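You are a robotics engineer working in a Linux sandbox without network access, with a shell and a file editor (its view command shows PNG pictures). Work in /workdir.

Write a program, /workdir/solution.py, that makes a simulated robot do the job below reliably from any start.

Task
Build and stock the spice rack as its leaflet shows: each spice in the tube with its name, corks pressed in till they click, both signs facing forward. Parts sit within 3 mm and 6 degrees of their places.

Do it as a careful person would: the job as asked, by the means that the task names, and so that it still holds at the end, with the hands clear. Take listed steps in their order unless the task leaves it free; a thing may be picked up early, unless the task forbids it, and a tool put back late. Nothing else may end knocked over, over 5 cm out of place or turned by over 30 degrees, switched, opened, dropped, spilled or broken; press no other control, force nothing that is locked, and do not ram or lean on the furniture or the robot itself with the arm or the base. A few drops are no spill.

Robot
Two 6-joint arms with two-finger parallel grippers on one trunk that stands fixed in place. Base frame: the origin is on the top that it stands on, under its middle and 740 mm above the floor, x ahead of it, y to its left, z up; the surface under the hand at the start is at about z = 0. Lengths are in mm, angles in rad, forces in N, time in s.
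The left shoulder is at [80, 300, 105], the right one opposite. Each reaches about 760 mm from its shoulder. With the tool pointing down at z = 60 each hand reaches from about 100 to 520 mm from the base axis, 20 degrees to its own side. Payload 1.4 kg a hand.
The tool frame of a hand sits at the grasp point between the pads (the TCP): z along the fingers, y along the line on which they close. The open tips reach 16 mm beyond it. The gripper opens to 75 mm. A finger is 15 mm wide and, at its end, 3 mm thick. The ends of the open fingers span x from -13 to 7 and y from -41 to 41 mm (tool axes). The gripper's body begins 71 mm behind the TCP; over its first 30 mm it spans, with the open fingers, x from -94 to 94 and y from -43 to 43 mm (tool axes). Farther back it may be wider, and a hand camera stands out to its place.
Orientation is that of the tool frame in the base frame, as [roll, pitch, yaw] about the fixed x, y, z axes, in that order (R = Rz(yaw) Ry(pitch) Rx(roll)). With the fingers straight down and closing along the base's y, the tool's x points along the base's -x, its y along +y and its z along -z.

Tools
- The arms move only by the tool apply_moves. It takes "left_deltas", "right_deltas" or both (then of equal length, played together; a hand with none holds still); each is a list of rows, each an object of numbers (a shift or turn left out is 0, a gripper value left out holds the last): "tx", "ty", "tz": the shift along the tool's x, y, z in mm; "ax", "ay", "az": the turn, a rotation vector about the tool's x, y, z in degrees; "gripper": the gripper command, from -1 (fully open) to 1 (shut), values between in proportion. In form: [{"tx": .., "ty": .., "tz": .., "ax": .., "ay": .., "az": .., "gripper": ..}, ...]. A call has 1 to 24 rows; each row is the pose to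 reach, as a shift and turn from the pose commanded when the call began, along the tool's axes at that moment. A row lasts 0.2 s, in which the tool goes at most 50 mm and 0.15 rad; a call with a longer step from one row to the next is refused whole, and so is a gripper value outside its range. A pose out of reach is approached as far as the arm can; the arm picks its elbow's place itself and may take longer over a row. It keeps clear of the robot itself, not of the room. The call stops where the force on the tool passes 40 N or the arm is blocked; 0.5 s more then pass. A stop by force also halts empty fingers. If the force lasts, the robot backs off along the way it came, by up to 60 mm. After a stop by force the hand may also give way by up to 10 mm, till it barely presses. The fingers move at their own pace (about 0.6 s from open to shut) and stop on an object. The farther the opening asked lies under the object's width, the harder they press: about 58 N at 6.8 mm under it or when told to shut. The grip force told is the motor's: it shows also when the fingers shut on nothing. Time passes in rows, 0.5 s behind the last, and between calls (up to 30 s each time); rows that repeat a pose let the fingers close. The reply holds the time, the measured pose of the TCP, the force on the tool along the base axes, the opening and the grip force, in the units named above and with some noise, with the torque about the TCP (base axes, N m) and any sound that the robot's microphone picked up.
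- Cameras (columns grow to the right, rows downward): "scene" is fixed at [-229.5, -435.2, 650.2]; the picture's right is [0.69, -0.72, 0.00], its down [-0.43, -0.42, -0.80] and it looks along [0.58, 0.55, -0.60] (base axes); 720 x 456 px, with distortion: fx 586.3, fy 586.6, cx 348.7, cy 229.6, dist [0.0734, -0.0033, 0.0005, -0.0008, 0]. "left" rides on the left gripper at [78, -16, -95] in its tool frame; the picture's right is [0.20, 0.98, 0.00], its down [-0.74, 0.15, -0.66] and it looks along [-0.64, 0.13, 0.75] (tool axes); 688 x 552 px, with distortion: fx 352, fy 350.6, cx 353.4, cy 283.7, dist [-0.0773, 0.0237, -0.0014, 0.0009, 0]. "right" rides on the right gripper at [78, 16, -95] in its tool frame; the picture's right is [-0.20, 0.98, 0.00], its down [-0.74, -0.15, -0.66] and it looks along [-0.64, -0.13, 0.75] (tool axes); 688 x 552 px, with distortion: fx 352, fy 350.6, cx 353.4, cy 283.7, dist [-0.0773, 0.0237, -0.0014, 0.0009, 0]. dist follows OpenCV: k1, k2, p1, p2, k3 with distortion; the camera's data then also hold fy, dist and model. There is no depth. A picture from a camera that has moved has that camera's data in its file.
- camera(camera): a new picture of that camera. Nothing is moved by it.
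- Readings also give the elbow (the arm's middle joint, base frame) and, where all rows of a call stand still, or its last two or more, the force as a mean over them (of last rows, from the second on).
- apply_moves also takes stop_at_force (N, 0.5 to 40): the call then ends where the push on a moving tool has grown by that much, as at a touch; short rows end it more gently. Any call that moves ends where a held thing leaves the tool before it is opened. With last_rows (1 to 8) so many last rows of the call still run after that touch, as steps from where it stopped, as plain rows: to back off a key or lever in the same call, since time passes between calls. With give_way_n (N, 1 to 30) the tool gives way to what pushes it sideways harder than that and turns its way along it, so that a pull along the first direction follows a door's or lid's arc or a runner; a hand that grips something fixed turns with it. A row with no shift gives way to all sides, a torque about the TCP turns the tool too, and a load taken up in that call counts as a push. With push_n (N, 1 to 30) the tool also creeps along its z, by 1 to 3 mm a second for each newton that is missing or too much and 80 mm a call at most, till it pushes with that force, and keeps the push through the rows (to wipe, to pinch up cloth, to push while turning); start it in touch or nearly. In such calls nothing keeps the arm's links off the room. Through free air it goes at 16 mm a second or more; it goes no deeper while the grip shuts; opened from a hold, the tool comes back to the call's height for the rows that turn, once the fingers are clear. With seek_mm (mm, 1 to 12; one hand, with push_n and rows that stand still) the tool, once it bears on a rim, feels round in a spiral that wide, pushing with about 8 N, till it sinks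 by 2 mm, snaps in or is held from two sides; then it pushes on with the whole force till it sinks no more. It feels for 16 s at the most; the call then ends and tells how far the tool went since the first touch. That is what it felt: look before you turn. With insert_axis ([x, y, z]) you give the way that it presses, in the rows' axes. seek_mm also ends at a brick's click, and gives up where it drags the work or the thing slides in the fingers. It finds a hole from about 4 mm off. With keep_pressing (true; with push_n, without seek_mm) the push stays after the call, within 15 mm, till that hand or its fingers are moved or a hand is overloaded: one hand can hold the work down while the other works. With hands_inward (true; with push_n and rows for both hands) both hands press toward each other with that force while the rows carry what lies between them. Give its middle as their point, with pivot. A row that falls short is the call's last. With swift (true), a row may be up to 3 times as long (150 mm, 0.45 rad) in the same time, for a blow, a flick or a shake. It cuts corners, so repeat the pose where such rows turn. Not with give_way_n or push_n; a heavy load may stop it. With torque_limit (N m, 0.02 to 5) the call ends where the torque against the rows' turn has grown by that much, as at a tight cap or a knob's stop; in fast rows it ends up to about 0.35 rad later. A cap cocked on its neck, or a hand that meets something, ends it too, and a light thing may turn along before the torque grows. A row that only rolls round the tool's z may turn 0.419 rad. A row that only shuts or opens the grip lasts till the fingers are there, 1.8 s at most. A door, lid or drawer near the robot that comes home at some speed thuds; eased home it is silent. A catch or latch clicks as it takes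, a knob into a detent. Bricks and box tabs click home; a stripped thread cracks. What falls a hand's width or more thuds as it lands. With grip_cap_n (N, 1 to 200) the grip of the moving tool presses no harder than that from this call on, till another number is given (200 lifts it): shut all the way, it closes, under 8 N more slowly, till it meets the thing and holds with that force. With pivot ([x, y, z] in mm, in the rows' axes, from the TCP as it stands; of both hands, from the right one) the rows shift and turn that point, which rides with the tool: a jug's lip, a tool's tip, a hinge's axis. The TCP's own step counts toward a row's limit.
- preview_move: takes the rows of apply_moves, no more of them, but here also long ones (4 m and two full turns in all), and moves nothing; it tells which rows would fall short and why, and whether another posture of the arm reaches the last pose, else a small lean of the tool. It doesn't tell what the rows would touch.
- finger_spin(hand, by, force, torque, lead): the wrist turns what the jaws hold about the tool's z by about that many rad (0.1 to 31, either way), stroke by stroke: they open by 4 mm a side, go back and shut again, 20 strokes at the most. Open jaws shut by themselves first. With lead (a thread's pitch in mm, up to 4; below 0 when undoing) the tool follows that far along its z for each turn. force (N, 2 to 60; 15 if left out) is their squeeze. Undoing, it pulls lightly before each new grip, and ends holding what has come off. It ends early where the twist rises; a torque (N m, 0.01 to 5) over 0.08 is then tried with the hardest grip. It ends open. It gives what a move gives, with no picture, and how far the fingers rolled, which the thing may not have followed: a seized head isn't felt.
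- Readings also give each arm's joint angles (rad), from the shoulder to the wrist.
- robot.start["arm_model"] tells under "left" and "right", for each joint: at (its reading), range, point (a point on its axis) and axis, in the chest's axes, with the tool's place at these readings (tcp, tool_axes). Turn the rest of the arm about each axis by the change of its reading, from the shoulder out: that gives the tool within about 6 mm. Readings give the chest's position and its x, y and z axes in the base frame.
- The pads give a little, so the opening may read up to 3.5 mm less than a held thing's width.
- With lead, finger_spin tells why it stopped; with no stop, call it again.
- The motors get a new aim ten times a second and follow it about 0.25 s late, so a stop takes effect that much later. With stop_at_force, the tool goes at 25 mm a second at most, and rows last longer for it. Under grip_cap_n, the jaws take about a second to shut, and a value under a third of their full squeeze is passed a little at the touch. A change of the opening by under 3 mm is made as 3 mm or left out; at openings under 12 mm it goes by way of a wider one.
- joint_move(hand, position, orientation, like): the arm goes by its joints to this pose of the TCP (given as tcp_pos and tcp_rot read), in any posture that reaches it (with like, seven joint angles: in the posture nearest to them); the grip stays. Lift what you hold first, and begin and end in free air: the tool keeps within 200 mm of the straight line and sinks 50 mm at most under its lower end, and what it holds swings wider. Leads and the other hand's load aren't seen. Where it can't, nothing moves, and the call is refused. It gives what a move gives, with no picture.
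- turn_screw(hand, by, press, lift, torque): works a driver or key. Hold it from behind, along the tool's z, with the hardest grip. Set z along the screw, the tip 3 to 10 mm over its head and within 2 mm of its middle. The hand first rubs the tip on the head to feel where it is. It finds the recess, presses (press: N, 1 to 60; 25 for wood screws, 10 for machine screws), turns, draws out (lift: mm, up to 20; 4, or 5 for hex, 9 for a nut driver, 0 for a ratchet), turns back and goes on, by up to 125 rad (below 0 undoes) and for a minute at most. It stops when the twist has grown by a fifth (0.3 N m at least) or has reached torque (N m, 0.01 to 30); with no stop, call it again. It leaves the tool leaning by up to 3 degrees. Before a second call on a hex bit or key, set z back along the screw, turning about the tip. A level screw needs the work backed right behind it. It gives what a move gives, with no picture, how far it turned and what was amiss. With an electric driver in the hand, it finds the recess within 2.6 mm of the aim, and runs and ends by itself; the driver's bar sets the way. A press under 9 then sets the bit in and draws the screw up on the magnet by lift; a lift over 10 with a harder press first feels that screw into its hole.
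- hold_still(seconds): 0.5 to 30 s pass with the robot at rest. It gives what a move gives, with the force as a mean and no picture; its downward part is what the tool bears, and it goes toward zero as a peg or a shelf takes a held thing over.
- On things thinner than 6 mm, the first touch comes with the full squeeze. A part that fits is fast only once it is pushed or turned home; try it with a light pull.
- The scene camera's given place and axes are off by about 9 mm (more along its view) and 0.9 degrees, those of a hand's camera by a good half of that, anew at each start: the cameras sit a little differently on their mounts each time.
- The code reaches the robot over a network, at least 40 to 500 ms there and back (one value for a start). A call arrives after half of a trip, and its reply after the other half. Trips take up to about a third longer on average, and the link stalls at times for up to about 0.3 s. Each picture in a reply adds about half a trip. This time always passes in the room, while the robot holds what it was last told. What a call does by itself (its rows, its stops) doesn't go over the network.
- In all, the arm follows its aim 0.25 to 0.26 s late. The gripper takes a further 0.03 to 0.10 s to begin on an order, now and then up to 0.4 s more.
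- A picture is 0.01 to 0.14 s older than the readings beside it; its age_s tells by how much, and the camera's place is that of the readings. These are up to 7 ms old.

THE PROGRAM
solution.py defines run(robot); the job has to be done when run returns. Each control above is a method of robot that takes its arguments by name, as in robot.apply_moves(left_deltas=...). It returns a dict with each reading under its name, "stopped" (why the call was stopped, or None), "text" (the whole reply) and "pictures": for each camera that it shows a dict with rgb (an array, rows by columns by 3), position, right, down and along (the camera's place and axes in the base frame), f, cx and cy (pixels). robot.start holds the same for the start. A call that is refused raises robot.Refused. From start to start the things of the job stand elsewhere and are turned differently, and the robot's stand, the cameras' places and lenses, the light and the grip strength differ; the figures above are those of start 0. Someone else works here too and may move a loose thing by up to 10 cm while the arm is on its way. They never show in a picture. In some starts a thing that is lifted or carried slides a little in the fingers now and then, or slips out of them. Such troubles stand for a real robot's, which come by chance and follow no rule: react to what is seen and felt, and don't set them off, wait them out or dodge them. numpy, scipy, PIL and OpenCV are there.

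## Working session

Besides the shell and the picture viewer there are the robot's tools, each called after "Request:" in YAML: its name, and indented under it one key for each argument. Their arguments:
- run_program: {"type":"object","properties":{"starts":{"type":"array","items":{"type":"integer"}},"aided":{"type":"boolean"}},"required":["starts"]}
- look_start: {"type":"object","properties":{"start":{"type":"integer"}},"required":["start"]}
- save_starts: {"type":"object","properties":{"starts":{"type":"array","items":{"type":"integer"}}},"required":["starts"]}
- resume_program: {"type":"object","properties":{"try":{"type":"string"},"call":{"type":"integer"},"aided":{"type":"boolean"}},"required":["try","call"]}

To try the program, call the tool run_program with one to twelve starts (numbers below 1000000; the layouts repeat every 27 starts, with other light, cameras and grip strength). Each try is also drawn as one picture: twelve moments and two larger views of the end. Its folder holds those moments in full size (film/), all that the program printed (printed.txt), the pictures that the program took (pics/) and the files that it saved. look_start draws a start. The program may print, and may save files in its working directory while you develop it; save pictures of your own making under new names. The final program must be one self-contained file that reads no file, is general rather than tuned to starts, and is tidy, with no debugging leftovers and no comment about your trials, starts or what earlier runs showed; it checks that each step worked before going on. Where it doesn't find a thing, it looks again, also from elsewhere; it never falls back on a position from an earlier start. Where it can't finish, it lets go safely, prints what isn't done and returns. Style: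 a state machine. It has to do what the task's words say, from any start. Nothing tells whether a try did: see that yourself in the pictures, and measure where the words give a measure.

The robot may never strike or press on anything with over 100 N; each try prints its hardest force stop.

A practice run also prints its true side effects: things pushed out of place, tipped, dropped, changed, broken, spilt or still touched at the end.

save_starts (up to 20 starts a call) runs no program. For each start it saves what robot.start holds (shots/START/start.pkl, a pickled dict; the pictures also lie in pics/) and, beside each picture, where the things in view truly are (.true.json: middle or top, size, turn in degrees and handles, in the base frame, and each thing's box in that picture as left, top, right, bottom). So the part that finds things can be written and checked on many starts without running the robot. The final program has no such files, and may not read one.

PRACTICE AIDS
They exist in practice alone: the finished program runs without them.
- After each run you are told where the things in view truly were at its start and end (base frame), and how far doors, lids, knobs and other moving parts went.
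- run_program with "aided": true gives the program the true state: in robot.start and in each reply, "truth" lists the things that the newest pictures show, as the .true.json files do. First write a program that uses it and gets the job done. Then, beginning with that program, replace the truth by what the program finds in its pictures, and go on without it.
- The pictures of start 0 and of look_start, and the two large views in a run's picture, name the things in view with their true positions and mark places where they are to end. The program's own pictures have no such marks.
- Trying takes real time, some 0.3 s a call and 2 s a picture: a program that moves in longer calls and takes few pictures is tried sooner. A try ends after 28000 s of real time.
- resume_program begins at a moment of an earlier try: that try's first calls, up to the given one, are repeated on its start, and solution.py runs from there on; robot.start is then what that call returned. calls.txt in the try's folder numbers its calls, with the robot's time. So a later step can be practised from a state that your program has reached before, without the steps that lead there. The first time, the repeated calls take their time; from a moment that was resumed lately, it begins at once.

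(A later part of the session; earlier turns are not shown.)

```bash
cd /workdir && cat lib/40_vision.py lib/50_calibrate.py
```

```text
# ---------------------------------------------------------------------------------------------
# Pictures and edge fitting
# ---------------------------------------------------------------------------------------------

ORIENTATIONS = 8


def told_pose(data):
    u, _, v = np.linalg.svd(np.c_[data["right"], data["down"], data["along"]])
    return pose(u @ v, data["position"])


def sample(image, uv):
    uv = np.asarray(uv, np.float32)
    flat = uv.reshape(-1, 2)
    padded = np.resize(np.r_[flat, np.zeros((1, 2), np.float32)], (len(flat) // 512 + 1, 512, 2))
    out = cv2.remap(image, padded, None, cv2.INTER_LINEAR, borderMode=cv2.BORDER_REPLICATE)
    return out.reshape((-1,) + image.shape[2:])[:len(flat)].reshape(uv.shape[:-1] + image.shape[2:])


def edge_maps(image, contrast):
    """For each orientation, how clear an edge runs through each pixel, from 0 to 1."""
    gx, gy = (cv2.Sobel(image, -1, *d, scale=1 / 8) for d in ((1, 0), (0, 1)))
    xx, xy, yy = (cv2.transform(a * b, np.ones((1, 3))) for a, b in ((gx, gx), (gx, gy), (gy, gy)))
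    level = contrast * (cv2.transform(image, np.full((1, 3), 1 / 3)) + 30)
    angles = np.arange(ORIENTATIONS) * math.pi / ORIENTATIONS
    across = [np.sqrt(np.abs(float(s * s) * xx - float(2 * s * c) * xy + float(c * c) * yy))
              for s, c in zip(np.sin(angles), np.cos(angles))]
    e = np.stack([np.maximum(across[k] - 1.5 * across[k - ORIENTATIONS // 2], 0) / level for k in range(ORIENTATIONS)]) ** 2
    return e / (1 + e)


class Picture:
    """A picture from a hand camera, with the joint angles and the opening that it was taken at."""

    def __init__(self, data, calibration, gap):
        self.rgb = np.ascontiguousarray(data["rgb"], np.uint8)
        self.focal = np.array([data["f"], data.get("fy", data["f"])], float)
        self.centre = np.array([data["cx"], data["cy"]], float)
        self.dist = np.array(data.get("dist", np.zeros(5)), float)
        self.calibration = calibration
        self.hand = calibration.hand
        self.gap = gap
        self.q = inverse(self.hand, told_pose(data) @ inv(calibration.told_mount))
        self.T = calibration.camera(self.q)
        self.clear = None

    @functools.lru_cache(7)
    def smooth(self):
        return cv2.GaussianBlur(self.rgb.astype(np.float32), (0, 0), 0.8)

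    def pixels(self, c):
        """The pixels of points given in the camera's frame."""
        n = np.clip(c[..., :2] / np.maximum(c[..., 2:], 1.0), -3, 3)
        x, y = n[..., 0], n[..., 1]
        k1, k2, p1, p2, k3 = self.dist
        r2 = x * x + y * y
        gain = 1 + r2 * (k1 + r2 * (k2 + r2 * k3))
        bent = np.stack([x * gain + 2 * p1 * x * y + p2 * (r2 + 2 * x * x),
                         y * gain + 2 * p2 * x * y + p1 * (r2 + 2 * y * y)], -1)
        return np.where(c[..., 2:] > 1.0, bent * self.focal + self.centre, -1e3)

    def project(self, points):
        return self.pixels((points - self.T[:3, 3]) @ self.T[:3, :3])

    def rays(self, uv):
        K = np.array([[self.focal[0], 0, self.centre[0]], [0, self.focal[1], self.centre[1]], [0, 0, 1]])
        return cv2.undistortPoints(np.asarray(uv, float)[:, None], K, self.dist)[:, 0]

    def index(self, uv):
        h, w = self.rgb.shape[:2]
        return np.clip(uv[..., 1] + 0.5, 0, h - 1).astype(int), np.clip(uv[..., 0] + 0.5, 0, w - 1).astype(int)

    def clear_mask(self):
        """Where the picture isn't covered by the hand that took it."""
        if self.clear is None:
            covered = np.zeros(self.rgb.shape[:2], np.uint8)
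            for piece in fingers(self.gap) + list(PALM_PIECES):
                uv = self.pixels(apply(inv(self.calibration.mount), piece))
                cv2.fillConvexPoly(covered, cv2.convexHull(np.rint(uv[uv[:, 0] != -1e3]).astype(np.int32)), 1)
            covered[[0, -1]] = covered[:, [0, -1]] = 1
            self.clear = cv2.dilate(covered, np.ones((9, 9), np.uint8)) == 0
        return self.clear

    def shows(self, uv):
        return self.clear_mask()[self.index(uv)]

    @functools.lru_cache(14)
    def edge_strength(self, slack):
        """For each orientation, how clear an edge runs within so many pixels, from 0 to 255."""
        disc = cv2.getStructuringElement(cv2.MORPH_ELLIPSE, (2 * slack + 1, 2 * slack + 1))
        return np.stack([cv2.GaussianBlur(cv2.dilate((255 * e).astype(np.uint8), disc), (0, 0), 0.3 + slack / 2)
                         for e in edge_maps(self.smooth(), 0.03)])

    def edge_score(self, c, along, slack):
        """How clear the edges are at samples that are given in the camera's frame."""
        uv = self.pixels(c)
        d = along[..., :2] * c[..., 2:] - c[..., :2] * along[..., 2:]
        k = np.rint(np.arctan2(d[..., 1], d[..., 0]) * ORIENTATIONS / math.pi).astype(int) % ORIENTATIONS
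        return self.edge_strength(slack)[(k, *self.index(uv))] / 255.0, uv

    def nearest_edges(self, uv, normal, reach):
        """For each pixel: the offset along its normal of the best edge near it, and that edge's weight."""
        d = np.arange(-reach - 1.5, reach + 1.6, 0.5)
        sideways = np.array([-1.5, 0, 1.5])[:, None, None, None] * (normal[:, ::-1] * [1, -1])[:, None]
        profile = sample(self.smooth(), uv[:, None] + d[:, None] * normal[:, None] + sideways).mean(0)
        slope = norm(profile[:, 4:] - profile[:, :-4]) / (0.04 * (profile[:, 2:-2].mean(2) + 30))
        left, mid, right = slope[:, :-2], slope[:, 1:-1], slope[:, 2:]
        d = d[3:-3]
        merit = np.where((mid >= left) & (mid > right), mid / (mid + 4), 0) * np.exp(-(d / reach) ** 2)
        best = np.arange(len(uv)), merit.argmax(1)
        bend = np.minimum(left[best] - 2 * mid[best] + right[best], -1e-6)
        offset = d[best[1]] + np.clip(0.25 * (left[best] - right[best]) / bend, -0.25, 0.25)
        return offset, np.where(merit[best] > 0, mid[best] ** 2 / (mid[best] ** 2 + 1), 0)


@dataclass
class Fit:
    x: np.ndarray
    support: float
    count: int
    information: np.ndarray


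def edge_terms(picture, edges, to_camera, x, reach):
    """The misses of edge samples in pixels, their weights and their slopes with respect to x."""
    T = to_camera(x)
    uv = picture.pixels(apply(T, edges[:, :3]))
    tangent = unit(picture.pixels(apply(T, edges[:, :3] + 0.1 * edges[:, 3:6])) - uv)
    normal = tangent[:, ::-1] * [1, -1]
    slopes = [((picture.pixels(apply(to_camera(x + 1e-4 * e), edges[:, :3])) - uv) * normal).sum(1) / 1e-4
              for e in np.eye(len(x))]
    return *picture.nearest_edges(uv, normal, reach), np.array(slopes).T


def fit_edges(views, x, reaches=(4, 3, 2, 2), mean=0.0):
    """Fits x, in units of its prior's spread, to views given as (picture, edges, x -> pose in the camera)."""
    views = [view for view in views if len(view[1])]
    if not views:
        return Fit(x, 0.0, 0, np.eye(len(x)))
    for reach in reaches:
        miss, weight, J = map(np.concatenate, zip(*(edge_terms(*view, x, reach) for view in views)))
        step = np.zeros(len(x))
        for _ in range(6):
            w = 0.5 * weight / (1 + ((miss - J @ step) / (0.35 * reach)) ** 2) ** 2
            H = (J.T * w) @ J + np.eye(len(x))
            step = np.linalg.solve(H, J.T @ (w * miss) - (x - mean))
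        x = x + step
    return Fit(x, float(np.mean(weight * np.exp(-((miss - J @ step) / 1.2) ** 2))), len(miss), H)


def search_edges(views, size, slacks, tries=600):
    """A random search for the x of fit_edges, which narrows round by round."""
    rng = np.random.default_rng(size)
    views = [view for view in views if len(view[1])]
    mean, cov, best = np.zeros(size), 1.5 * np.eye(size), np.zeros(size)
    for slack in slacks:
        xs = np.vstack([best, rng.multivariate_normal(mean, cov, tries)])
        score = -0.3 * (xs ** 2).sum(1)
        for picture, edges, to_camera in views:
            few = edges[::len(edges) // 120 + 1]
            Ts = np.array([to_camera(x) for x in xs])
            R = Ts[:, :3, :3].transpose(0, 2, 1)
            score += picture.edge_score(few[:, :3] @ R + Ts[:, None, :3, 3], few[:, 3:6] @ R, slack)[0].sum(1)
        elite = xs[np.argsort(-score)[:tries // 25]]
        best, mean, cov = elite[0], elite.mean(0), 1.5 * np.cov(elite.T) + 0.03 * cov
    return best


def in_sight(picture, points, others):
    """Which points the picture shows, with neither the hand nor one of the other things in the way."""
    eye = picture.T[:3, 3]
    seen = picture.shows(picture.project(points))
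    for other in others:
        if seen.any():
            into = inv(other.T)
            seen &= ~other.shape.hides(apply(into, eye), apply(into, points))
    return seen


def visible_edges(picture, shape, T, others):
    edges = shape.outline(apply(inv(T), picture.T[:3, 3]))
    return edges[in_sight(picture, apply(T, edges[:, :3]), others)]


def locate(pictures, shape, T, spread, others, slacks=(), frame=None):
    """Refines a pose, whose six spreads apply in its own frame or in the given one. Returns it with its fit."""
    frame = T if frame is None else frame
    rest = inv(frame) @ T

    def at(x):
        return frame @ twist(x * spread) @ rest

    def views(x):
        return [(p, visible_edges(p, shape, at(x), others), lambda x, into=inv(p.T): into @ at(x)) for p in pictures]

    x = search_edges(views(np.zeros(6)), 6, slacks, 300) if slacks else np.zeros(6)
    fit = fit_edges(views(fit_edges(views(x), x, (5, 3)).x), x, (4, 3, 2, 2))
    return at(fit.x), fit


def locate_widely(pictures, shape, T, spreads, others, frame):
    """Like locate, with ever wider spreads. A wider one has to fit clearly better to win."""
    best = None
    for spread, slacks in zip(spreads, ((6, 3), (10, 6, 3), (14, 8, 4))):
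        found = locate(pictures, shape, T, np.multiply(spread, [1, 1, 1, DEG, DEG, DEG]), others, slacks, frame)
        if best is None or found[1].support > best[1].support + 0.1:
            best = found
    return best


# ---------------------------------------------------------------------------------------------
# Self-calibration
# ---------------------------------------------------------------------------------------------

MOUNT_SPREAD = np.array([4, 4, 6, 0.5 * DEG, 0.5 * DEG, 0.5 * DEG])
ARM_SPREAD = np.r_[np.array([1, 1, 1, 3, 3, 3]) * DEG, 2.5, 2.5, 2.5, 0.4, 0.3, 0.6, np.full(3, 0.3 * DEG)]
PICTURE_SPREAD = np.array([0.35, 0.35, 0.35, 0.1 * DEG, 0.1 * DEG, 0.1 * DEG])


def fit_mount(calibration, pictures):
    """Finds where a camera sits on its hand, from the outline of the fingers. Returns the fit's support."""
    def to_camera(x):
        return inv(calibration.told_mount @ twist(x * MOUNT_SPREAD))

    views = [(p, finger_outline(p.hand, p.gap), to_camera) for p in pictures]
    fit = fit_edges(views, search_edges(views, 6, (14, 14, 8, 8, 4, 4)), (8, 6, 4, 3, 2, 2))
    calibration.mount = inv(to_camera(fit.x))
    return fit.support


def feature_tracks(pictures):
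    """Features seen in three or more pictures, as rows of picture number, track number and ray."""
    sift = cv2.SIFT_create(1400, contrastThreshold=0.02, enable_precise_upscale=True)
    features = []
    for p in pictures:
        mask = cv2.erode(p.clear_mask().astype(np.uint8), np.ones((9, 9), np.uint8))
        keys, looks = sift.detectAndCompute(cv2.cvtColor(p.rgb, cv2.COLOR_RGB2GRAY), mask)
        if len(keys) < 20:
            features.append(None)
        else:
            features.append((p.rays([k.pt for k in keys]), np.sqrt(looks / looks.sum(1, keepdims=True))))
    track_of = {}
    for (i, a), (j, b) in itertools.combinations([f for f in enumerate(features) if f[1] is not None], 2):
        likeness = a[1] @ b[1].T
        first = likeness.argmax(1)
        top = np.sqrt(np.maximum(2 + 2 * np.partition(-likeness, 1, axis=1)[:, :2], 0))
        m = np.flatnonzero((top[:, 0] < 0.75 * top[:, 1]) & (likeness.argmax(0)[first] == np.arange(len(first))))
        m = m[rays_meet(pictures[i].T, a[0][m], pictures[j].T, b[0][first[m]])]
        if len(m) < 12:
            continue
        _, good = cv2.findEssentialMat(a[0][m], b[0][first[m]], np.eye(3), cv2.RANSAC, 0.999, 0.003, 300)
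        if good is None or good.sum() < 10:
            continue
        for k in m[good[:, 0] > 0]:
            one, other = track_of.setdefault((i, k), {i: k}), track_of.setdefault((j, first[k]), {j: first[k]})
            if not one.keys() & other.keys():
                one.update(other)
                track_of.update({key: one for key in other.items()})
    tracks = [t for t in {id(t): t for t in track_of.values()}.values() if len(t) >= 3]
    return np.array([(i, n, *features[i][0][k]) for n, t in enumerate(tracks) for i, k in t.items()]).reshape(-1, 4)


def world_rays(R, rays):
    return unit((R @ np.c_[rays, np.ones(len(rays))][:, :, None])[:, :, 0])


def rays_meet(A, a, B, b):
    """Which pairs of rays could meet, given how roughly the uncalibrated cameras are known."""
    u, v, base = world_rays(A[:3, :3], a), world_rays(B[:3, :3], b), unit(B[:3, 3] - A[:3, 3])
    return (np.abs(np.cross(u, v) @ base) < 0.25) & ((u - v) @ base > -0.2)


class Bundle:
    """Fits the arms' joint offsets, the cameras' poses and the features' places together."""

    def __init__(self, pictures):
        self.pictures = pictures
        self.calibrations = list({p.hand: p.calibration for p in pictures}.values())
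        self.mounts = [c.mount for c in self.calibrations]
        self.x = np.zeros(15 * len(self.calibrations) + 6 * len(pictures))
        rows = feature_tracks(pictures)
        self.seen_in, self.track, self.ray = rows[:, 0].astype(int), rows[:, 1].astype(int), rows[:, 2:]
        self.points = None
        self.miss = np.zeros(0)
        self.on_table = np.zeros(self.track.max() + 1, bool)

    def camera(self, n, x):
        p = self.pictures[n]
        k = self.calibrations.index(p.calibration)
        arm, own = np.split(x[self.columns(n)] * np.r_[ARM_SPREAD, PICTURE_SPREAD], [15])
        p.calibration.set_errors(arm[:6], arm[6:9])
        p.calibration.mount = twist(arm[9:]) @ self.mounts[k]
        return p.calibration.camera(p.q) @ twist(own)

    def columns(self, n):
        k = self.calibrations.index(self.pictures[n].calibration)
        return np.r_[15 * k + np.arange(15), 15 * len(self.calibrations) + 6 * n + np.arange(6)]

    def linearise(self):
        """Brings the pictures' poses up to date, and returns their slopes with respect to x."""
        G = np.zeros((len(self.pictures), 6, len(self.x)))
        for n, p in enumerate(self.pictures):
            moved = [self.camera(n, self.x + 1e-3 * (np.arange(len(self.x)) == k)) for k in self.columns(n)]
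            p.T = self.camera(n, self.x)
            G[n][:, self.columns(n)] = np.array([untwist(inv(p.T) @ T) for T in moved]).T / 1e-3
        return G.reshape(-1, len(self.x))

    def triangulate(self, Ts, weight):
        d = world_rays(Ts[:, :3, :3], self.ray)
        M = (np.eye(3) - d[:, :, None] * d[:, None, :]) * weight[:, None, None]
        A, b = np.zeros((self.track.max() + 1, 3, 3)), np.zeros((self.track.max() + 1, 3, 1))
        np.add.at(A, self.track, M)
        np.add.at(b, self.track, M @ Ts[:, :3, 3:])
        return np.linalg.solve(A + 1e-9 * np.eye(3), b)[:, :, 0]

    def feature_terms(self, tolerance, afresh):
        """The features' normal equations in the cameras' poses, and how to move the features after a step."""
        Ts = np.array([p.T for p in self.pictures])[self.seen_in]
        if afresh:
            self.points = self.triangulate(Ts, np.ones(len(Ts)))
        c = ((self.points[self.track] - Ts[:, :3, 3])[:, None] @ Ts[:, :3, :3])[:, 0]
        depth, focal = np.maximum(c[:, 2:], 20), self.pictures[0].focal[0]
        r = (c[:, :2] / depth - self.ray) * focal
        self.miss = norm(r) + 1e3 * (c[:, 2] < 60)
        w = (1 / (tolerance ** 2 + self.miss ** 2) * (c[:, 2] > 60))[:, None, None]
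        P = np.concatenate([np.tile(np.eye(2), (len(c), 1, 1)), -(c[:, :2] / depth)[:, :, None]], 2) * (focal / depth)[:, None]
        Jp, Jc = P @ Ts[:, :3, :3].transpose(0, 2, 1), np.concatenate([-P, P @ cross_matrix(c)], 2)
        wp, wc = (Jp * w).transpose(0, 2, 1), (Jc * w).transpose(0, 2, 1)
        n, m = len(self.pictures), len(self.points)
        V, U, W = np.zeros((m, 3, 3)), np.zeros((n, 6, 6)), np.zeros((m, n, 6, 3))
        gp, gc = np.zeros((m, 3, 1)), np.zeros((n, 6, 1))
        np.add.at(V, self.track, wp @ Jp)
        np.add.at(gp, self.track, wp @ r[:, :, None])
        np.add.at(U, self.seen_in, wc @ Jc)
        np.add.at(gc, self.seen_in, wc @ r[:, :, None])
        V[:, 2, 2] += self.on_table * 4.0
        gp[:, 2, 0] += self.on_table * 4.0 * self.points[:, 2]
        W[self.track, self.seen_in] = wc @ Jp
        W, self.point_cov = W.reshape(m, 6 * n, 3), np.linalg.inv(V + 1e-6 * np.eye(3))
        WV = W @ self.point_cov
        H = -np.tensordot(WV, W, ((0, 2), (0, 2)))
        H.reshape(n, 6, n, 6)[np.arange(n), :, np.arange(n)] += U
        return H, gc.ravel() - (WV @ gp).sum(0)[:, 0], lambda step: -(self.point_cov @ gp)[:, :, 0] - step @ WV

    def level_terms(self, part, reach):
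        """The normal equations from the edges of a part that lies on the table, and how to move it after a step."""
        size = 6 * len(self.pictures)
        H, g = np.diag(np.r_[np.zeros(size), 0.01, 0.01, 100]), np.zeros(size + 3)
        for n, p in enumerate(self.pictures):
            edges = visible_edges(p, part.shape, part.T, ())
            if len(edges) < 60:
                continue
            miss, weight, J = edge_terms(p, edges, lambda x: inv(p.T @ twist(x[:6])) @ slid(part.T, x[6:]), np.zeros(9), reach)
            w = 0.7 * weight / (1 + (miss / (0.35 * reach)) ** 2) ** 2
            at = np.r_[6 * n + np.arange(6), size + np.arange(3)]
            H[np.ix_(at, at)] += (J.T * w) @ J
            g[at] -= J.T @ (w * miss)
        K = np.linalg.solve(H[size:, size:], np.c_[H[size:, :size], g[size:]])
        return H[:size, :size] - H[:size, size:] @ K[:, :-1], g[:size] - H[:size, size:] @ K[:, -1], K

    def solve(self, tolerances, flat_parts=()):
        for tolerance in tolerances:
            G = self.linearise()
            H, g, point_step = self.feature_terms(tolerance, tolerance > 4)
            levels = [self.level_terms(part, min(8, 3 * tolerance)) for part in flat_parts]
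            H, g = H + sum(terms[0] for terms in levels), g + sum(terms[1] for terms in levels)
            step = -np.linalg.solve(G.T @ H @ G + np.eye(len(self.x)), G.T @ g + self.x)
            self.x += step
            self.points += point_step(G @ step)
            for part, (_, _, K) in zip(flat_parts, levels):
                part.T = slid(part.T, -K @ np.r_[G @ step, 1])
        self.linearise()
        for p in self.pictures:
            p.clear = None

    def sure(self):
        """Which features have a well-known place."""
        return (np.bincount(self.track, self.miss < 1.0) >= 3) & (np.trace(self.point_cov, axis1=1, axis2=2) < 25)

    def mark_table(self):
        """Marks the features that lie on the table top, so that it sets the level from then on."""
        low = np.flatnonzero(self.sure() & (np.abs(self.points[:, 2]) < 12) & (norm(self.points[:, :2]) < 900))
        plane = best_plane(self.points[low], Z, 3 * DEG, 1.0)
        if plane is not None:
            over = self.points[low] @ plane[:3] - plane[3]
            if np.sum(np.abs(over) < 1.5) > 50 + 4 * np.sum(over < -2.5):
                self.on_table[low[np.abs(over) < 1.5]] = True


def best_plane(points, normal, spread, tolerance):
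    """The plane with about that normal that most of the points lie on, as its normal and its offset."""
    if len(points) < 20:
        return None
    a, b, c = points[np.random.default_rng(0).integers(len(points), size=(3, 1500))]
    n = unit(np.cross(b - a, c - a))
    n *= np.sign(n @ normal)[:, None]
    near = (np.abs(points @ n.T - (a * n).sum(1)) < tolerance) & (n @ normal > math.cos(spread))
    on = points[near[:, near.sum(0).argmax()]]
    if len(on) < 20:
        return None
    n = np.linalg.svd(on - on.mean(0), full_matrices=False)[2][2]
    return np.r_[n, on.mean(0) @ n] * np.sign(n @ normal)
```

```bash
cd /workdir && cat lib/60_parts.py lib/65_find.py
```

```text
# ---------------------------------------------------------------------------------------------
# The parts of the job
# ---------------------------------------------------------------------------------------------

STANDING = np.eye(4)


@dataclass(eq=False)
class Grip:
    """A way to hold a part: the tool's pose in the part's frame."""
    shape: Shape
    tool: np.ndarray
    width: float
    opening: float
    cost: float
    give: float = 4.5
    exit_angles: tuple = (0, 30, -30, 60, -60, 85, -85)

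    def fits(self, gap):
        """Whether the shut fingers stand as far apart as they would on the part."""
        return self.holds(gap) and self.width - self.give < gap < self.width + 2.5

    def holds(self, gap):
        """Whether there is anything between the shut fingers."""
        return gap > min(self.width / 3, 4)

    def as_taken(self, tool):
        """The grip that comes of shutting at this pose: the pads centre the part and square it up."""
        x, _, z, _, tilt, _ = untwist(inv(self.tool) @ tool)
        return replace(self, tool=self.tool @ twist([x, 0, z, 0, tilt, 0]))

    def exits(self):
        """The straight moves that take the fingers off the part, in tool axes."""
        found = []
        for way in (rot_y(angle * DEG) @ -Z for angle in self.exit_angles):
            for distance in range(40, 125, 5):
                tool = self.tool @ pose(None, distance * way)
                if palm_clearance(self.shape, tool) < 8:
                    break
                if self.shape.distance(apply(tool, np.vstack(FINGER_PIECES[:2]))).min() > 10:
                    found.append(distance * way)
                    break
        return found


def make_grip(shape, point, heading, tilt, width, cost, floor=-math.inf, play=9.0, depth=14.0):
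    """A grip on a point that lies so deep between the fingers, which reach no lower than floor."""
    R = rot_z(heading * DEG) @ rot_y(math.pi - tilt * DEG)
    T = pose(R, point - R @ [-2, 0, 16 - depth])
    T[2, 3] += max(0.0, floor - apply(T, FINGER_PIECES[0])[:, 2].min())
    return Grip(shape, T, width, min(OPEN, width + 2 * play), cost)


def leaning_grips(shape, point, heading, tilts, best_tilt, width, **options):
    return [make_grip(shape, point, heading, tilt, width, abs(tilt - best_tilt) / 25, **options) for tilt in tilts]


def fallen(shape):
    """The pose of a thing that has fallen over about its y."""
    return pose(rot_y(90 * DEG), (-shape.height / 2, 0, shape.solids[0].half[0]))


def fallen_grips(shape, height, width):
    """Grips on a fallen thing at so far from its foot. Those that lean towards its top can stand it up again."""
    rest = fallen(shape)
    grips = (make_grip(shape, apply(rest, height * Z), heading, tilt * side, width, 2.5 + abs(tilt - 28) / 25, 0, depth=8)
             for (heading, side), tilt in itertools.product(((0, -1), (180, 1)), range(0, 43, 7)))
    return [replace(grip, tool=inv(rest) @ grip.tool) for grip in grips]


def palm_clearance(shape, tool):
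    """How near the palm comes to a part between the fingers."""
    return shape.distance(apply(tool, PALM_SECTION)).min()


def header_grips():
    """Grips by the faces, from above or from a side, each with the fingers as far in as the palm allows."""
    grips = []
    for heading, tilt, off in itertools.product((0, 180), range(-60, 101, 10), (0, 15, 30)):
        places = ((side * off, 0, z) for z in range(95, 165, 5) for side in (1, -1))
        tried = (make_grip(HEADER, p, heading, tilt, 3, off / 15 + abs(tilt) / 40, play=11) for p in places)
        grips += itertools.islice((grip for grip in tried if palm_clearance(HEADER, grip.tool) > 10), 1)
    return grips


@dataclass(eq=False)
class Kind:
    """How a sort of part is handled."""
    shape: Shape
    grips: list
    turns: int                      # in how many turns about its z it looks alike
    entry: float = 0.0              # how far over its seat it meets the rim
    pushes: tuple = ()              # the forces that are tried to seat it
    drop: float = 0.0               # how far over its seat it is let go
    squeeze: float = 200.0          # the most that it bears
    rests: tuple = (STANDING,)      # the poses in which it can stay on the table
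    reversible: bool = False        # whether its two ends are alike
    leans: tuple = (0.0,)           # how it may lean on its way into a slot or out of one
    cant: float = 0.0               # by how much one corner is lowered to find a slot
    tint_play: float = 0.35         # how far off its tint may look

    def alike(self, T):
        poses = [T @ pose(rot_z(2 * math.pi * k / self.turns)) for k in range(self.turns)]
        if self.reversible and abs(T[2, 2]) < 0.7:
            poses += [P @ pose(rot_x(math.pi), self.shape.height * Z) for P in poses]
        return poses


def rolling_kind(shape, grips, height, **options):
    """The kind of a round part, which is taken so far from its foot if it has fallen over."""
    return Kind(shape, grips + fallen_grips(shape, height, grips[0].width), 24, rests=(STANDING, fallen(shape)), **options)


def stick_kind(shape):
    floor = shape.height - 20
    grips = leaning_grips(shape, (floor + 12) * Z, 0, range(0, 71, 7), 20, 12, floor=floor, play=11)
    return rolling_kind(shape, grips, floor + 9, entry=101, drop=104 - floor, reversible=True)


def base_grips():
    """Grips on a wall between two sockets, with a finger in each."""
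    grips = (make_grip(BASE, (x, side * (tilt / 6 - 2.5), 15), 90 * side, tilt, 33, abs(tilt) / 10, 12.5, play=7, depth=2)
             for x, side, tilt in itertools.product((-26, 26), (-1, 1), (-8, 0, 8)))
    return [replace(grip, give=11, exit_angles=(0,)) for grip in grips]


BASE_KIND = Kind(BASE, base_grips(), 1)
UPRIGHT_KIND = Kind(UPRIGHT, leaning_grips(UPRIGHT, 48 * Z, 90, range(0, 50, 7), 20, 12, floor=20, play=10)
                    + fallen_grips(UPRIGHT, 49, 46), 2, 11, (12,), rests=(STANDING, fallen(UPRIGHT)), reversible=True)
RAIL_KIND = Kind(RAIL, leaning_grips(RAIL, 6 * Z, 0, range(-14, 43, 7), 5, 48, floor=2, play=11, depth=7), 2, 12, (12,))
TUBE_KIND = rolling_kind(TUBE, leaning_grips(TUBE, 91 * Z, 0, range(0, 71, 7), 20, 28, floor=77), 90,
                         entry=72, pushes=(5,), tint_play=0.55)
CORK_KIND = rolling_kind(CORK, leaning_grips(CORK, 19 * Z, 0, range(0, 50, 7), 14, 30, floor=11.5, depth=7), 18,
                         entry=10.5, pushes=(12, 20, 26, 32), tint_play=0.2)
BARK_KIND, PODS_KIND, STALK_KIND = map(stick_kind, (BARK, PODS, STALK))
PRICE_KIND = Kind(PRICE, leaning_grips(PRICE, (0, -5, 31), 90, range(40, 61, 5), 50, 60, floor=18), 1, 12, (3,),
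                  squeeze=10, cant=6 * DEG)
HEADER_KIND = Kind(HEADER, header_grips(), 1, 12, (4,), rests=(), leans=(0.0, 5 * DEG, -5 * DEG), cant=3.5 * DEG)


@dataclass(eq=False)
class Thing:
    name: str
    shape: Shape
    T: np.ndarray = None
    last_place: np.ndarray = None

    def middle(self):
        return apply(self.T, self.shape.middle)

    def lose(self):
        self.last_place, self.T = self.middle(), None


class Part(Thing):
    """A part of the kit. Its seat is given in the frame of the base, and its host is the part that it goes into."""

    def __init__(self, name, kind, step, tint, seat=ORIGIN, host=None):
        super().__init__(name, kind.shape)
        self.kind, self.step, self.tint, self.host = kind, step, np.array(tint), host
        self.seat = pose(None, seat)
        self.fitted = False


class Stand(Thing):
    """A block in which parts wait. It has places for them by their steps."""

    def __init__(self, name, shape, places):
        super().__init__(name, shape)
        self.places = places


def kit():
    """The parts, with their steps in the leaflet and their tints."""
    base = Part("rack base", BASE_KIND, 1, (-0.54, -0.94))
    uprights = [Part(f"{side} upright", UPRIGHT_KIND, 2, (-0.50, -1.01), (x, 0, 11), base)
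                for side, x in (("left", -MORTISE_X), ("right", MORTISE_X))]
    rail = Part("top rail", RAIL_KIND, 3, (-0.39, -0.76), (0, 0, 70), base)
    bands = {"red": (-0.64, -1.01), "blue": (0.03, 0.21), "green": (0.08, -0.47)}
    tubes = [Part(f"{colour} tube", TUBE_KIND, 4, tint, (x, 0, 10), rail) for (colour, tint), x in zip(bands.items(), SOCKET_X)]
    sticks = (("cinnamon", BARK_KIND, (-0.51, -0.97)), ("vanilla", PODS_KIND, (-0.29, -0.69)), ("lemongrass", STALK_KIND, (-0.11, -0.76)))
    spices = [Part(name, kind, 5, tint, tube.seat[:3, 3] + 4 * Z, tube) for (name, kind, tint), tube in zip(sticks, tubes)]
    corks = [Part(f"cork of the {tube.name}", CORK_KIND, 6, (-0.31, -0.76), tube.seat[:3, 3] + 94.5 * Z, tube) for tube in tubes]
    signs = [Part("price sign", PRICE_KIND, 7, (-0.28, -0.90), (0, -SLOT_Y, 10), base),
             Part("header sign", HEADER_KIND, 7.5, (-0.17, -0.42), (0, SLOT_Y, 10), base)]
    return [base, *uprights, rail, *tubes, *spices, *corks, *signs]



def stands():
    return [Stand("card stand", CARD_STAND, {2: [(-28, -5, 6), (28, -5, 6)], 7: [(0, -72, 5)], 7.5: [(0, 69, 5)]}),
            Stand("filling stand", FILLING_STAND, {step: [(x, y, 5) for y in (-90, 0, 90)] for step, x in ((4, -30), (5, 30))})]

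# ---------------------------------------------------------------------------------------------
# Finding things
# ---------------------------------------------------------------------------------------------

CELL = 2.5


class Overview:
    """What a set of pictures shows of a patch of the table, in level layers."""

    def __init__(self, pictures, low, high):
        self.pictures = pictures
        self.low = np.array(low, float)
        self.xy = np.stack(np.meshgrid(*(np.arange(a, b, CELL) for a, b in zip(low, high))), -1).astype(np.float32)
        self.layers = {}

    def views(self, z):
        """Each picture laid on the level at that height, with a weight for each cell."""
        points = self.points(z)
        for picture in self.pictures:
            uv = picture.project(points).astype(np.float32)
            weight = picture.shows(uv) * np.clip(2.5 - norm(points - picture.T[:3, 3]) / 300, 0, 1)
            if weight.any():
                soft = cv2.GaussianBlur(picture.rgb, (0, 0), 1.1).astype(np.float32)
                yield cv2.remap(soft, uv, None, cv2.INTER_LINEAR), cv2.erode(weight.astype(np.float32), None)

    def edges(self, z):
        """For each orientation, how well the pictures agree on an edge at that height, in hundredths."""
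        if z not in self.layers:
            total, count = np.zeros((ORIENTATIONS, *self.xy.shape[:2]), np.float32), 0.5
            for image, weight in self.views(z):
                total += edge_maps(image, 0.05) * weight
                count = count + weight
            self.layers[z] = np.rint([e - cv2.GaussianBlur(e, (0, 0), 3) for e in 100 * total / count]).astype(np.int8)
        return self.layers[z]

    def points(self, z):
        return np.dstack([self.xy, np.full(self.xy.shape[:2], z, np.float32)])

    def likeness(self, z):
        """How alike the pictures' patterns are at that height."""
        total = squares = weights = pairs = 0
        for image, weight in self.views(z):
            pattern = cv2.log(image + 20)
            pattern -= cv2.GaussianBlur(pattern, (0, 0), 2)
            power = cv2.transform(pattern * pattern, np.ones((1, 3)))
            gain = weight / np.sqrt(cv2.GaussianBlur(power, (0, 0), 2) + 0.04 ** 2)
            total, squares = total + pattern * gain[..., None], squares + power * gain ** 2
            weights, pairs = weights + weight, pairs + 2 * weights * weight
        return cv2.GaussianBlur(((total ** 2).sum(2) - squares) / (pairs + 6), (0, 0), 1.5)

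    def heights(self):
        """The height of whatever stands on the table, where it is clear; elsewhere zero."""
        levels = np.arange(0, 151, 6, dtype=np.uint8)
        likeness = np.array([self.likeness(z) for z in levels])
        height = levels[likeness.argmax(0)]
        even = cv2.absdiff(height, cv2.medianBlur(height, 5)) <= 6
        patches, _ = ndimage.label(even & (height > 6) & (likeness.max(0) > np.maximum(0.27, likeness[0] + 0.1)))
        return height * ((patches > 0) & (np.bincount(patches.ravel())[patches] >= 30))

    def matches(self, edges, turns, count, known):
        """The best places for level edge samples that known things leave free, as scores and poses on the table."""
        edges = edges[np.abs(edges[:, 5]) < 0.4]
        edges = edges[::len(edges) // 150 + 1]
        reach = norm(edges[:, :2]).max()
        pad = int(reach / CELL) + 2
        heights = 3 * np.rint(edges[:, 2] / 3)
        layers = {z: np.pad(self.edges(z), ((0, 0), (pad, pad), (pad, pad))) for z in set(heights)}
        h, w = self.xy.shape[:2]
        best, best_angle = np.zeros((h, w), np.int16), np.zeros((h, w))
        for angle in np.arange(0, 2 * math.pi / turns, 1.4 * CELL / reach):
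            cells = np.rint(edges[:, :3] @ rot_z(angle).T / CELL).astype(int) + pad
            ks = np.rint((np.arctan2(edges[:, 4], edges[:, 3]) + angle) * ORIENTATIONS / math.pi).astype(int) % ORIENTATIONS
            score = np.zeros_like(best)
            for (i, j, _), k, z in zip(cells, ks, heights):
                score += layers[z][k, j:j + h, i:i + w]
            best_angle[score > best] = angle
            best = np.maximum(best, score)
        peaks = np.argwhere((best == ndimage.maximum_filter(best, 9)) & (best > 0))
        for thing in known:
            peaks = peaks[thing.shape.distance(apply(inv(thing.T), self.points(5)[tuple(peaks.T)])) > 7]
        peaks = peaks[np.argsort(-best[tuple(peaks.T)])[:count]]
        return [(int(best[j, i]), pose(rot_z(best_angle[j, i]), (*self.xy[j, i], 0))) for j, i in peaks]


def best_views(pictures, shape, T, others, count=6):
    """The pictures of one hand that show most of a thing, and from nearest."""
    points = apply(T, shape.cloud[::len(shape.cloud) // 30 + 1])
    near = [p for p in pictures if p.shows(p.project(points)).any()]
    worth = {p: in_sight(p, points, others).mean() ** 2 / norm(p.T[:3, 3] - points.mean(0)) for p in near}
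    good = sorted((p for p in near if worth[p] > 0.2 * max(worth.values())), key=worth.get, reverse=True)
    return max(([p for p in good if p.hand == hand][:count] for hand in SIDE), key=lambda ps: sum(map(worth.get, ps[:3])))


def tint_at(pictures, shape, T, others, points=None):
    """The median colour of a thing's skin, as the logarithms of green and of blue over red."""
    points = shape.skin if points is None else points
    colours = [np.ones((1, 3))]
    for p in pictures:
        near_side = apply(T, points[~shape.blocks(apply(inv(T), p.T[:3, 3]), points, -0.05)])
        colours.append(sample(p.smooth(), p.project(near_side[in_sight(p, near_side, others)])))
    colour = np.log(np.vstack(colours) + 8)
    return np.median(colour[:, 1:] - colour[:, :1], 0)


@dataclass
class Sighting:
    T: np.ndarray
    support: float
    in_view: bool
    tint: np.ndarray


def stands_upright(T):
    return abs(T[2, 2]) > 0.99


def examine(pictures, shape, T, others, reach=3.0, rise=0.7):
    """Fits a thing that rests within about reach of a pose, and about rise of its height."""
    views = best_views(pictures, shape, T, others)
    level = pose(None, apply(T, shape.middle))
    turning = 0 if shape.round and stands_upright(T) else reach / shape.radius
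    T, fit = locate(views, shape, T, np.array([reach, reach, rise, 0, 0, turning]), others, (6, 3), level)
    return Sighting(T, fit.support * min(1.0, fit.count / 60), fit.count >= 60, tint_at(views, shape, T, others))


def from_above(shape, rest):
    """The edge samples of a thing at rest, as seen from high over it."""
    edges = shape.outline(apply(inv(rest), 1e4 * Z + X))
    return np.c_[apply(rest, edges[:, :3]), edges[:, 3:] @ rest[:3, :3].T]


def find_leaflets(points, known):
    """The leaflets that lean back behind the work, as slabs through the features of their print."""
    points = points[(points[:, 2] > 25) & (norm(points[:, :2]) < 1100)]
    for thing in known:
        points = points[thing.shape.distance(apply(inv(thing.T), points)) > 15]
    slabs = []
    while (plane := best_plane(points, unit([-1, 0, 0.6]), 17 * DEG, 1.5)) is not None:
        off = np.abs(points @ plane[:3] - plane[3])
        on, points = points[off < 2.5], points[off > 4]
        side = unit(np.cross(Z, plane[:3]))
        frame = pose(np.c_[side, -plane[:3], np.cross(plane[:3], side)], X * plane[3] / plane[0])
        on = apply(inv(frame), on)
        on = on[np.argsort(on[:, 0])]
        for run in np.split(on, np.flatnonzero(np.diff(on[:, 0]) > 90) + 1):
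            if len(run) >= 15 and np.ptp(run[:, 2]) > 60:
                slab = box(np.ptp(run[:, 0]) + 90, 12, 0, max(run[:, 2].max() + 50, 330), run[[0, -1], 0].mean(), 5)
                slabs.append(Thing("leaflet", Shape([slab]), frame))
    return slabs


class Clutter:
    """Whatever else stands on the table, as a field of distances. It serves in place of a shape."""
    STEP = 2 * CELL

    def __init__(self, low, heights):
        heights = ndimage.maximum_filter(heights, 3)[::2, ::2].T
        self.low = np.r_[low, 0]
        free = (heights[:, :, None] == 0) | (heights[:, :, None] + 3 < np.arange(0, 221, self.STEP))
        free[0, 0, 0] = False
        self.field = (ndimage.distance_transform_edt(free) * self.STEP).astype(np.float32)
        self.middle = self.low + self.STEP * np.array(free.shape) / 2
        self.radius = norm(self.middle - self.low)

    def distance(self, points):
        cells = np.clip((points - self.low) / self.STEP + 0.5, 0, np.array(self.field.shape) - 1).astype(int)
        return self.field[tuple(np.moveaxis(cells, -1, 0))]

    def hides(self, eye, points):
        return np.any([self.distance(points + share * (eye - points)) == 0 for share in np.linspace(0.08, 0.7, 12)], 0)
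```

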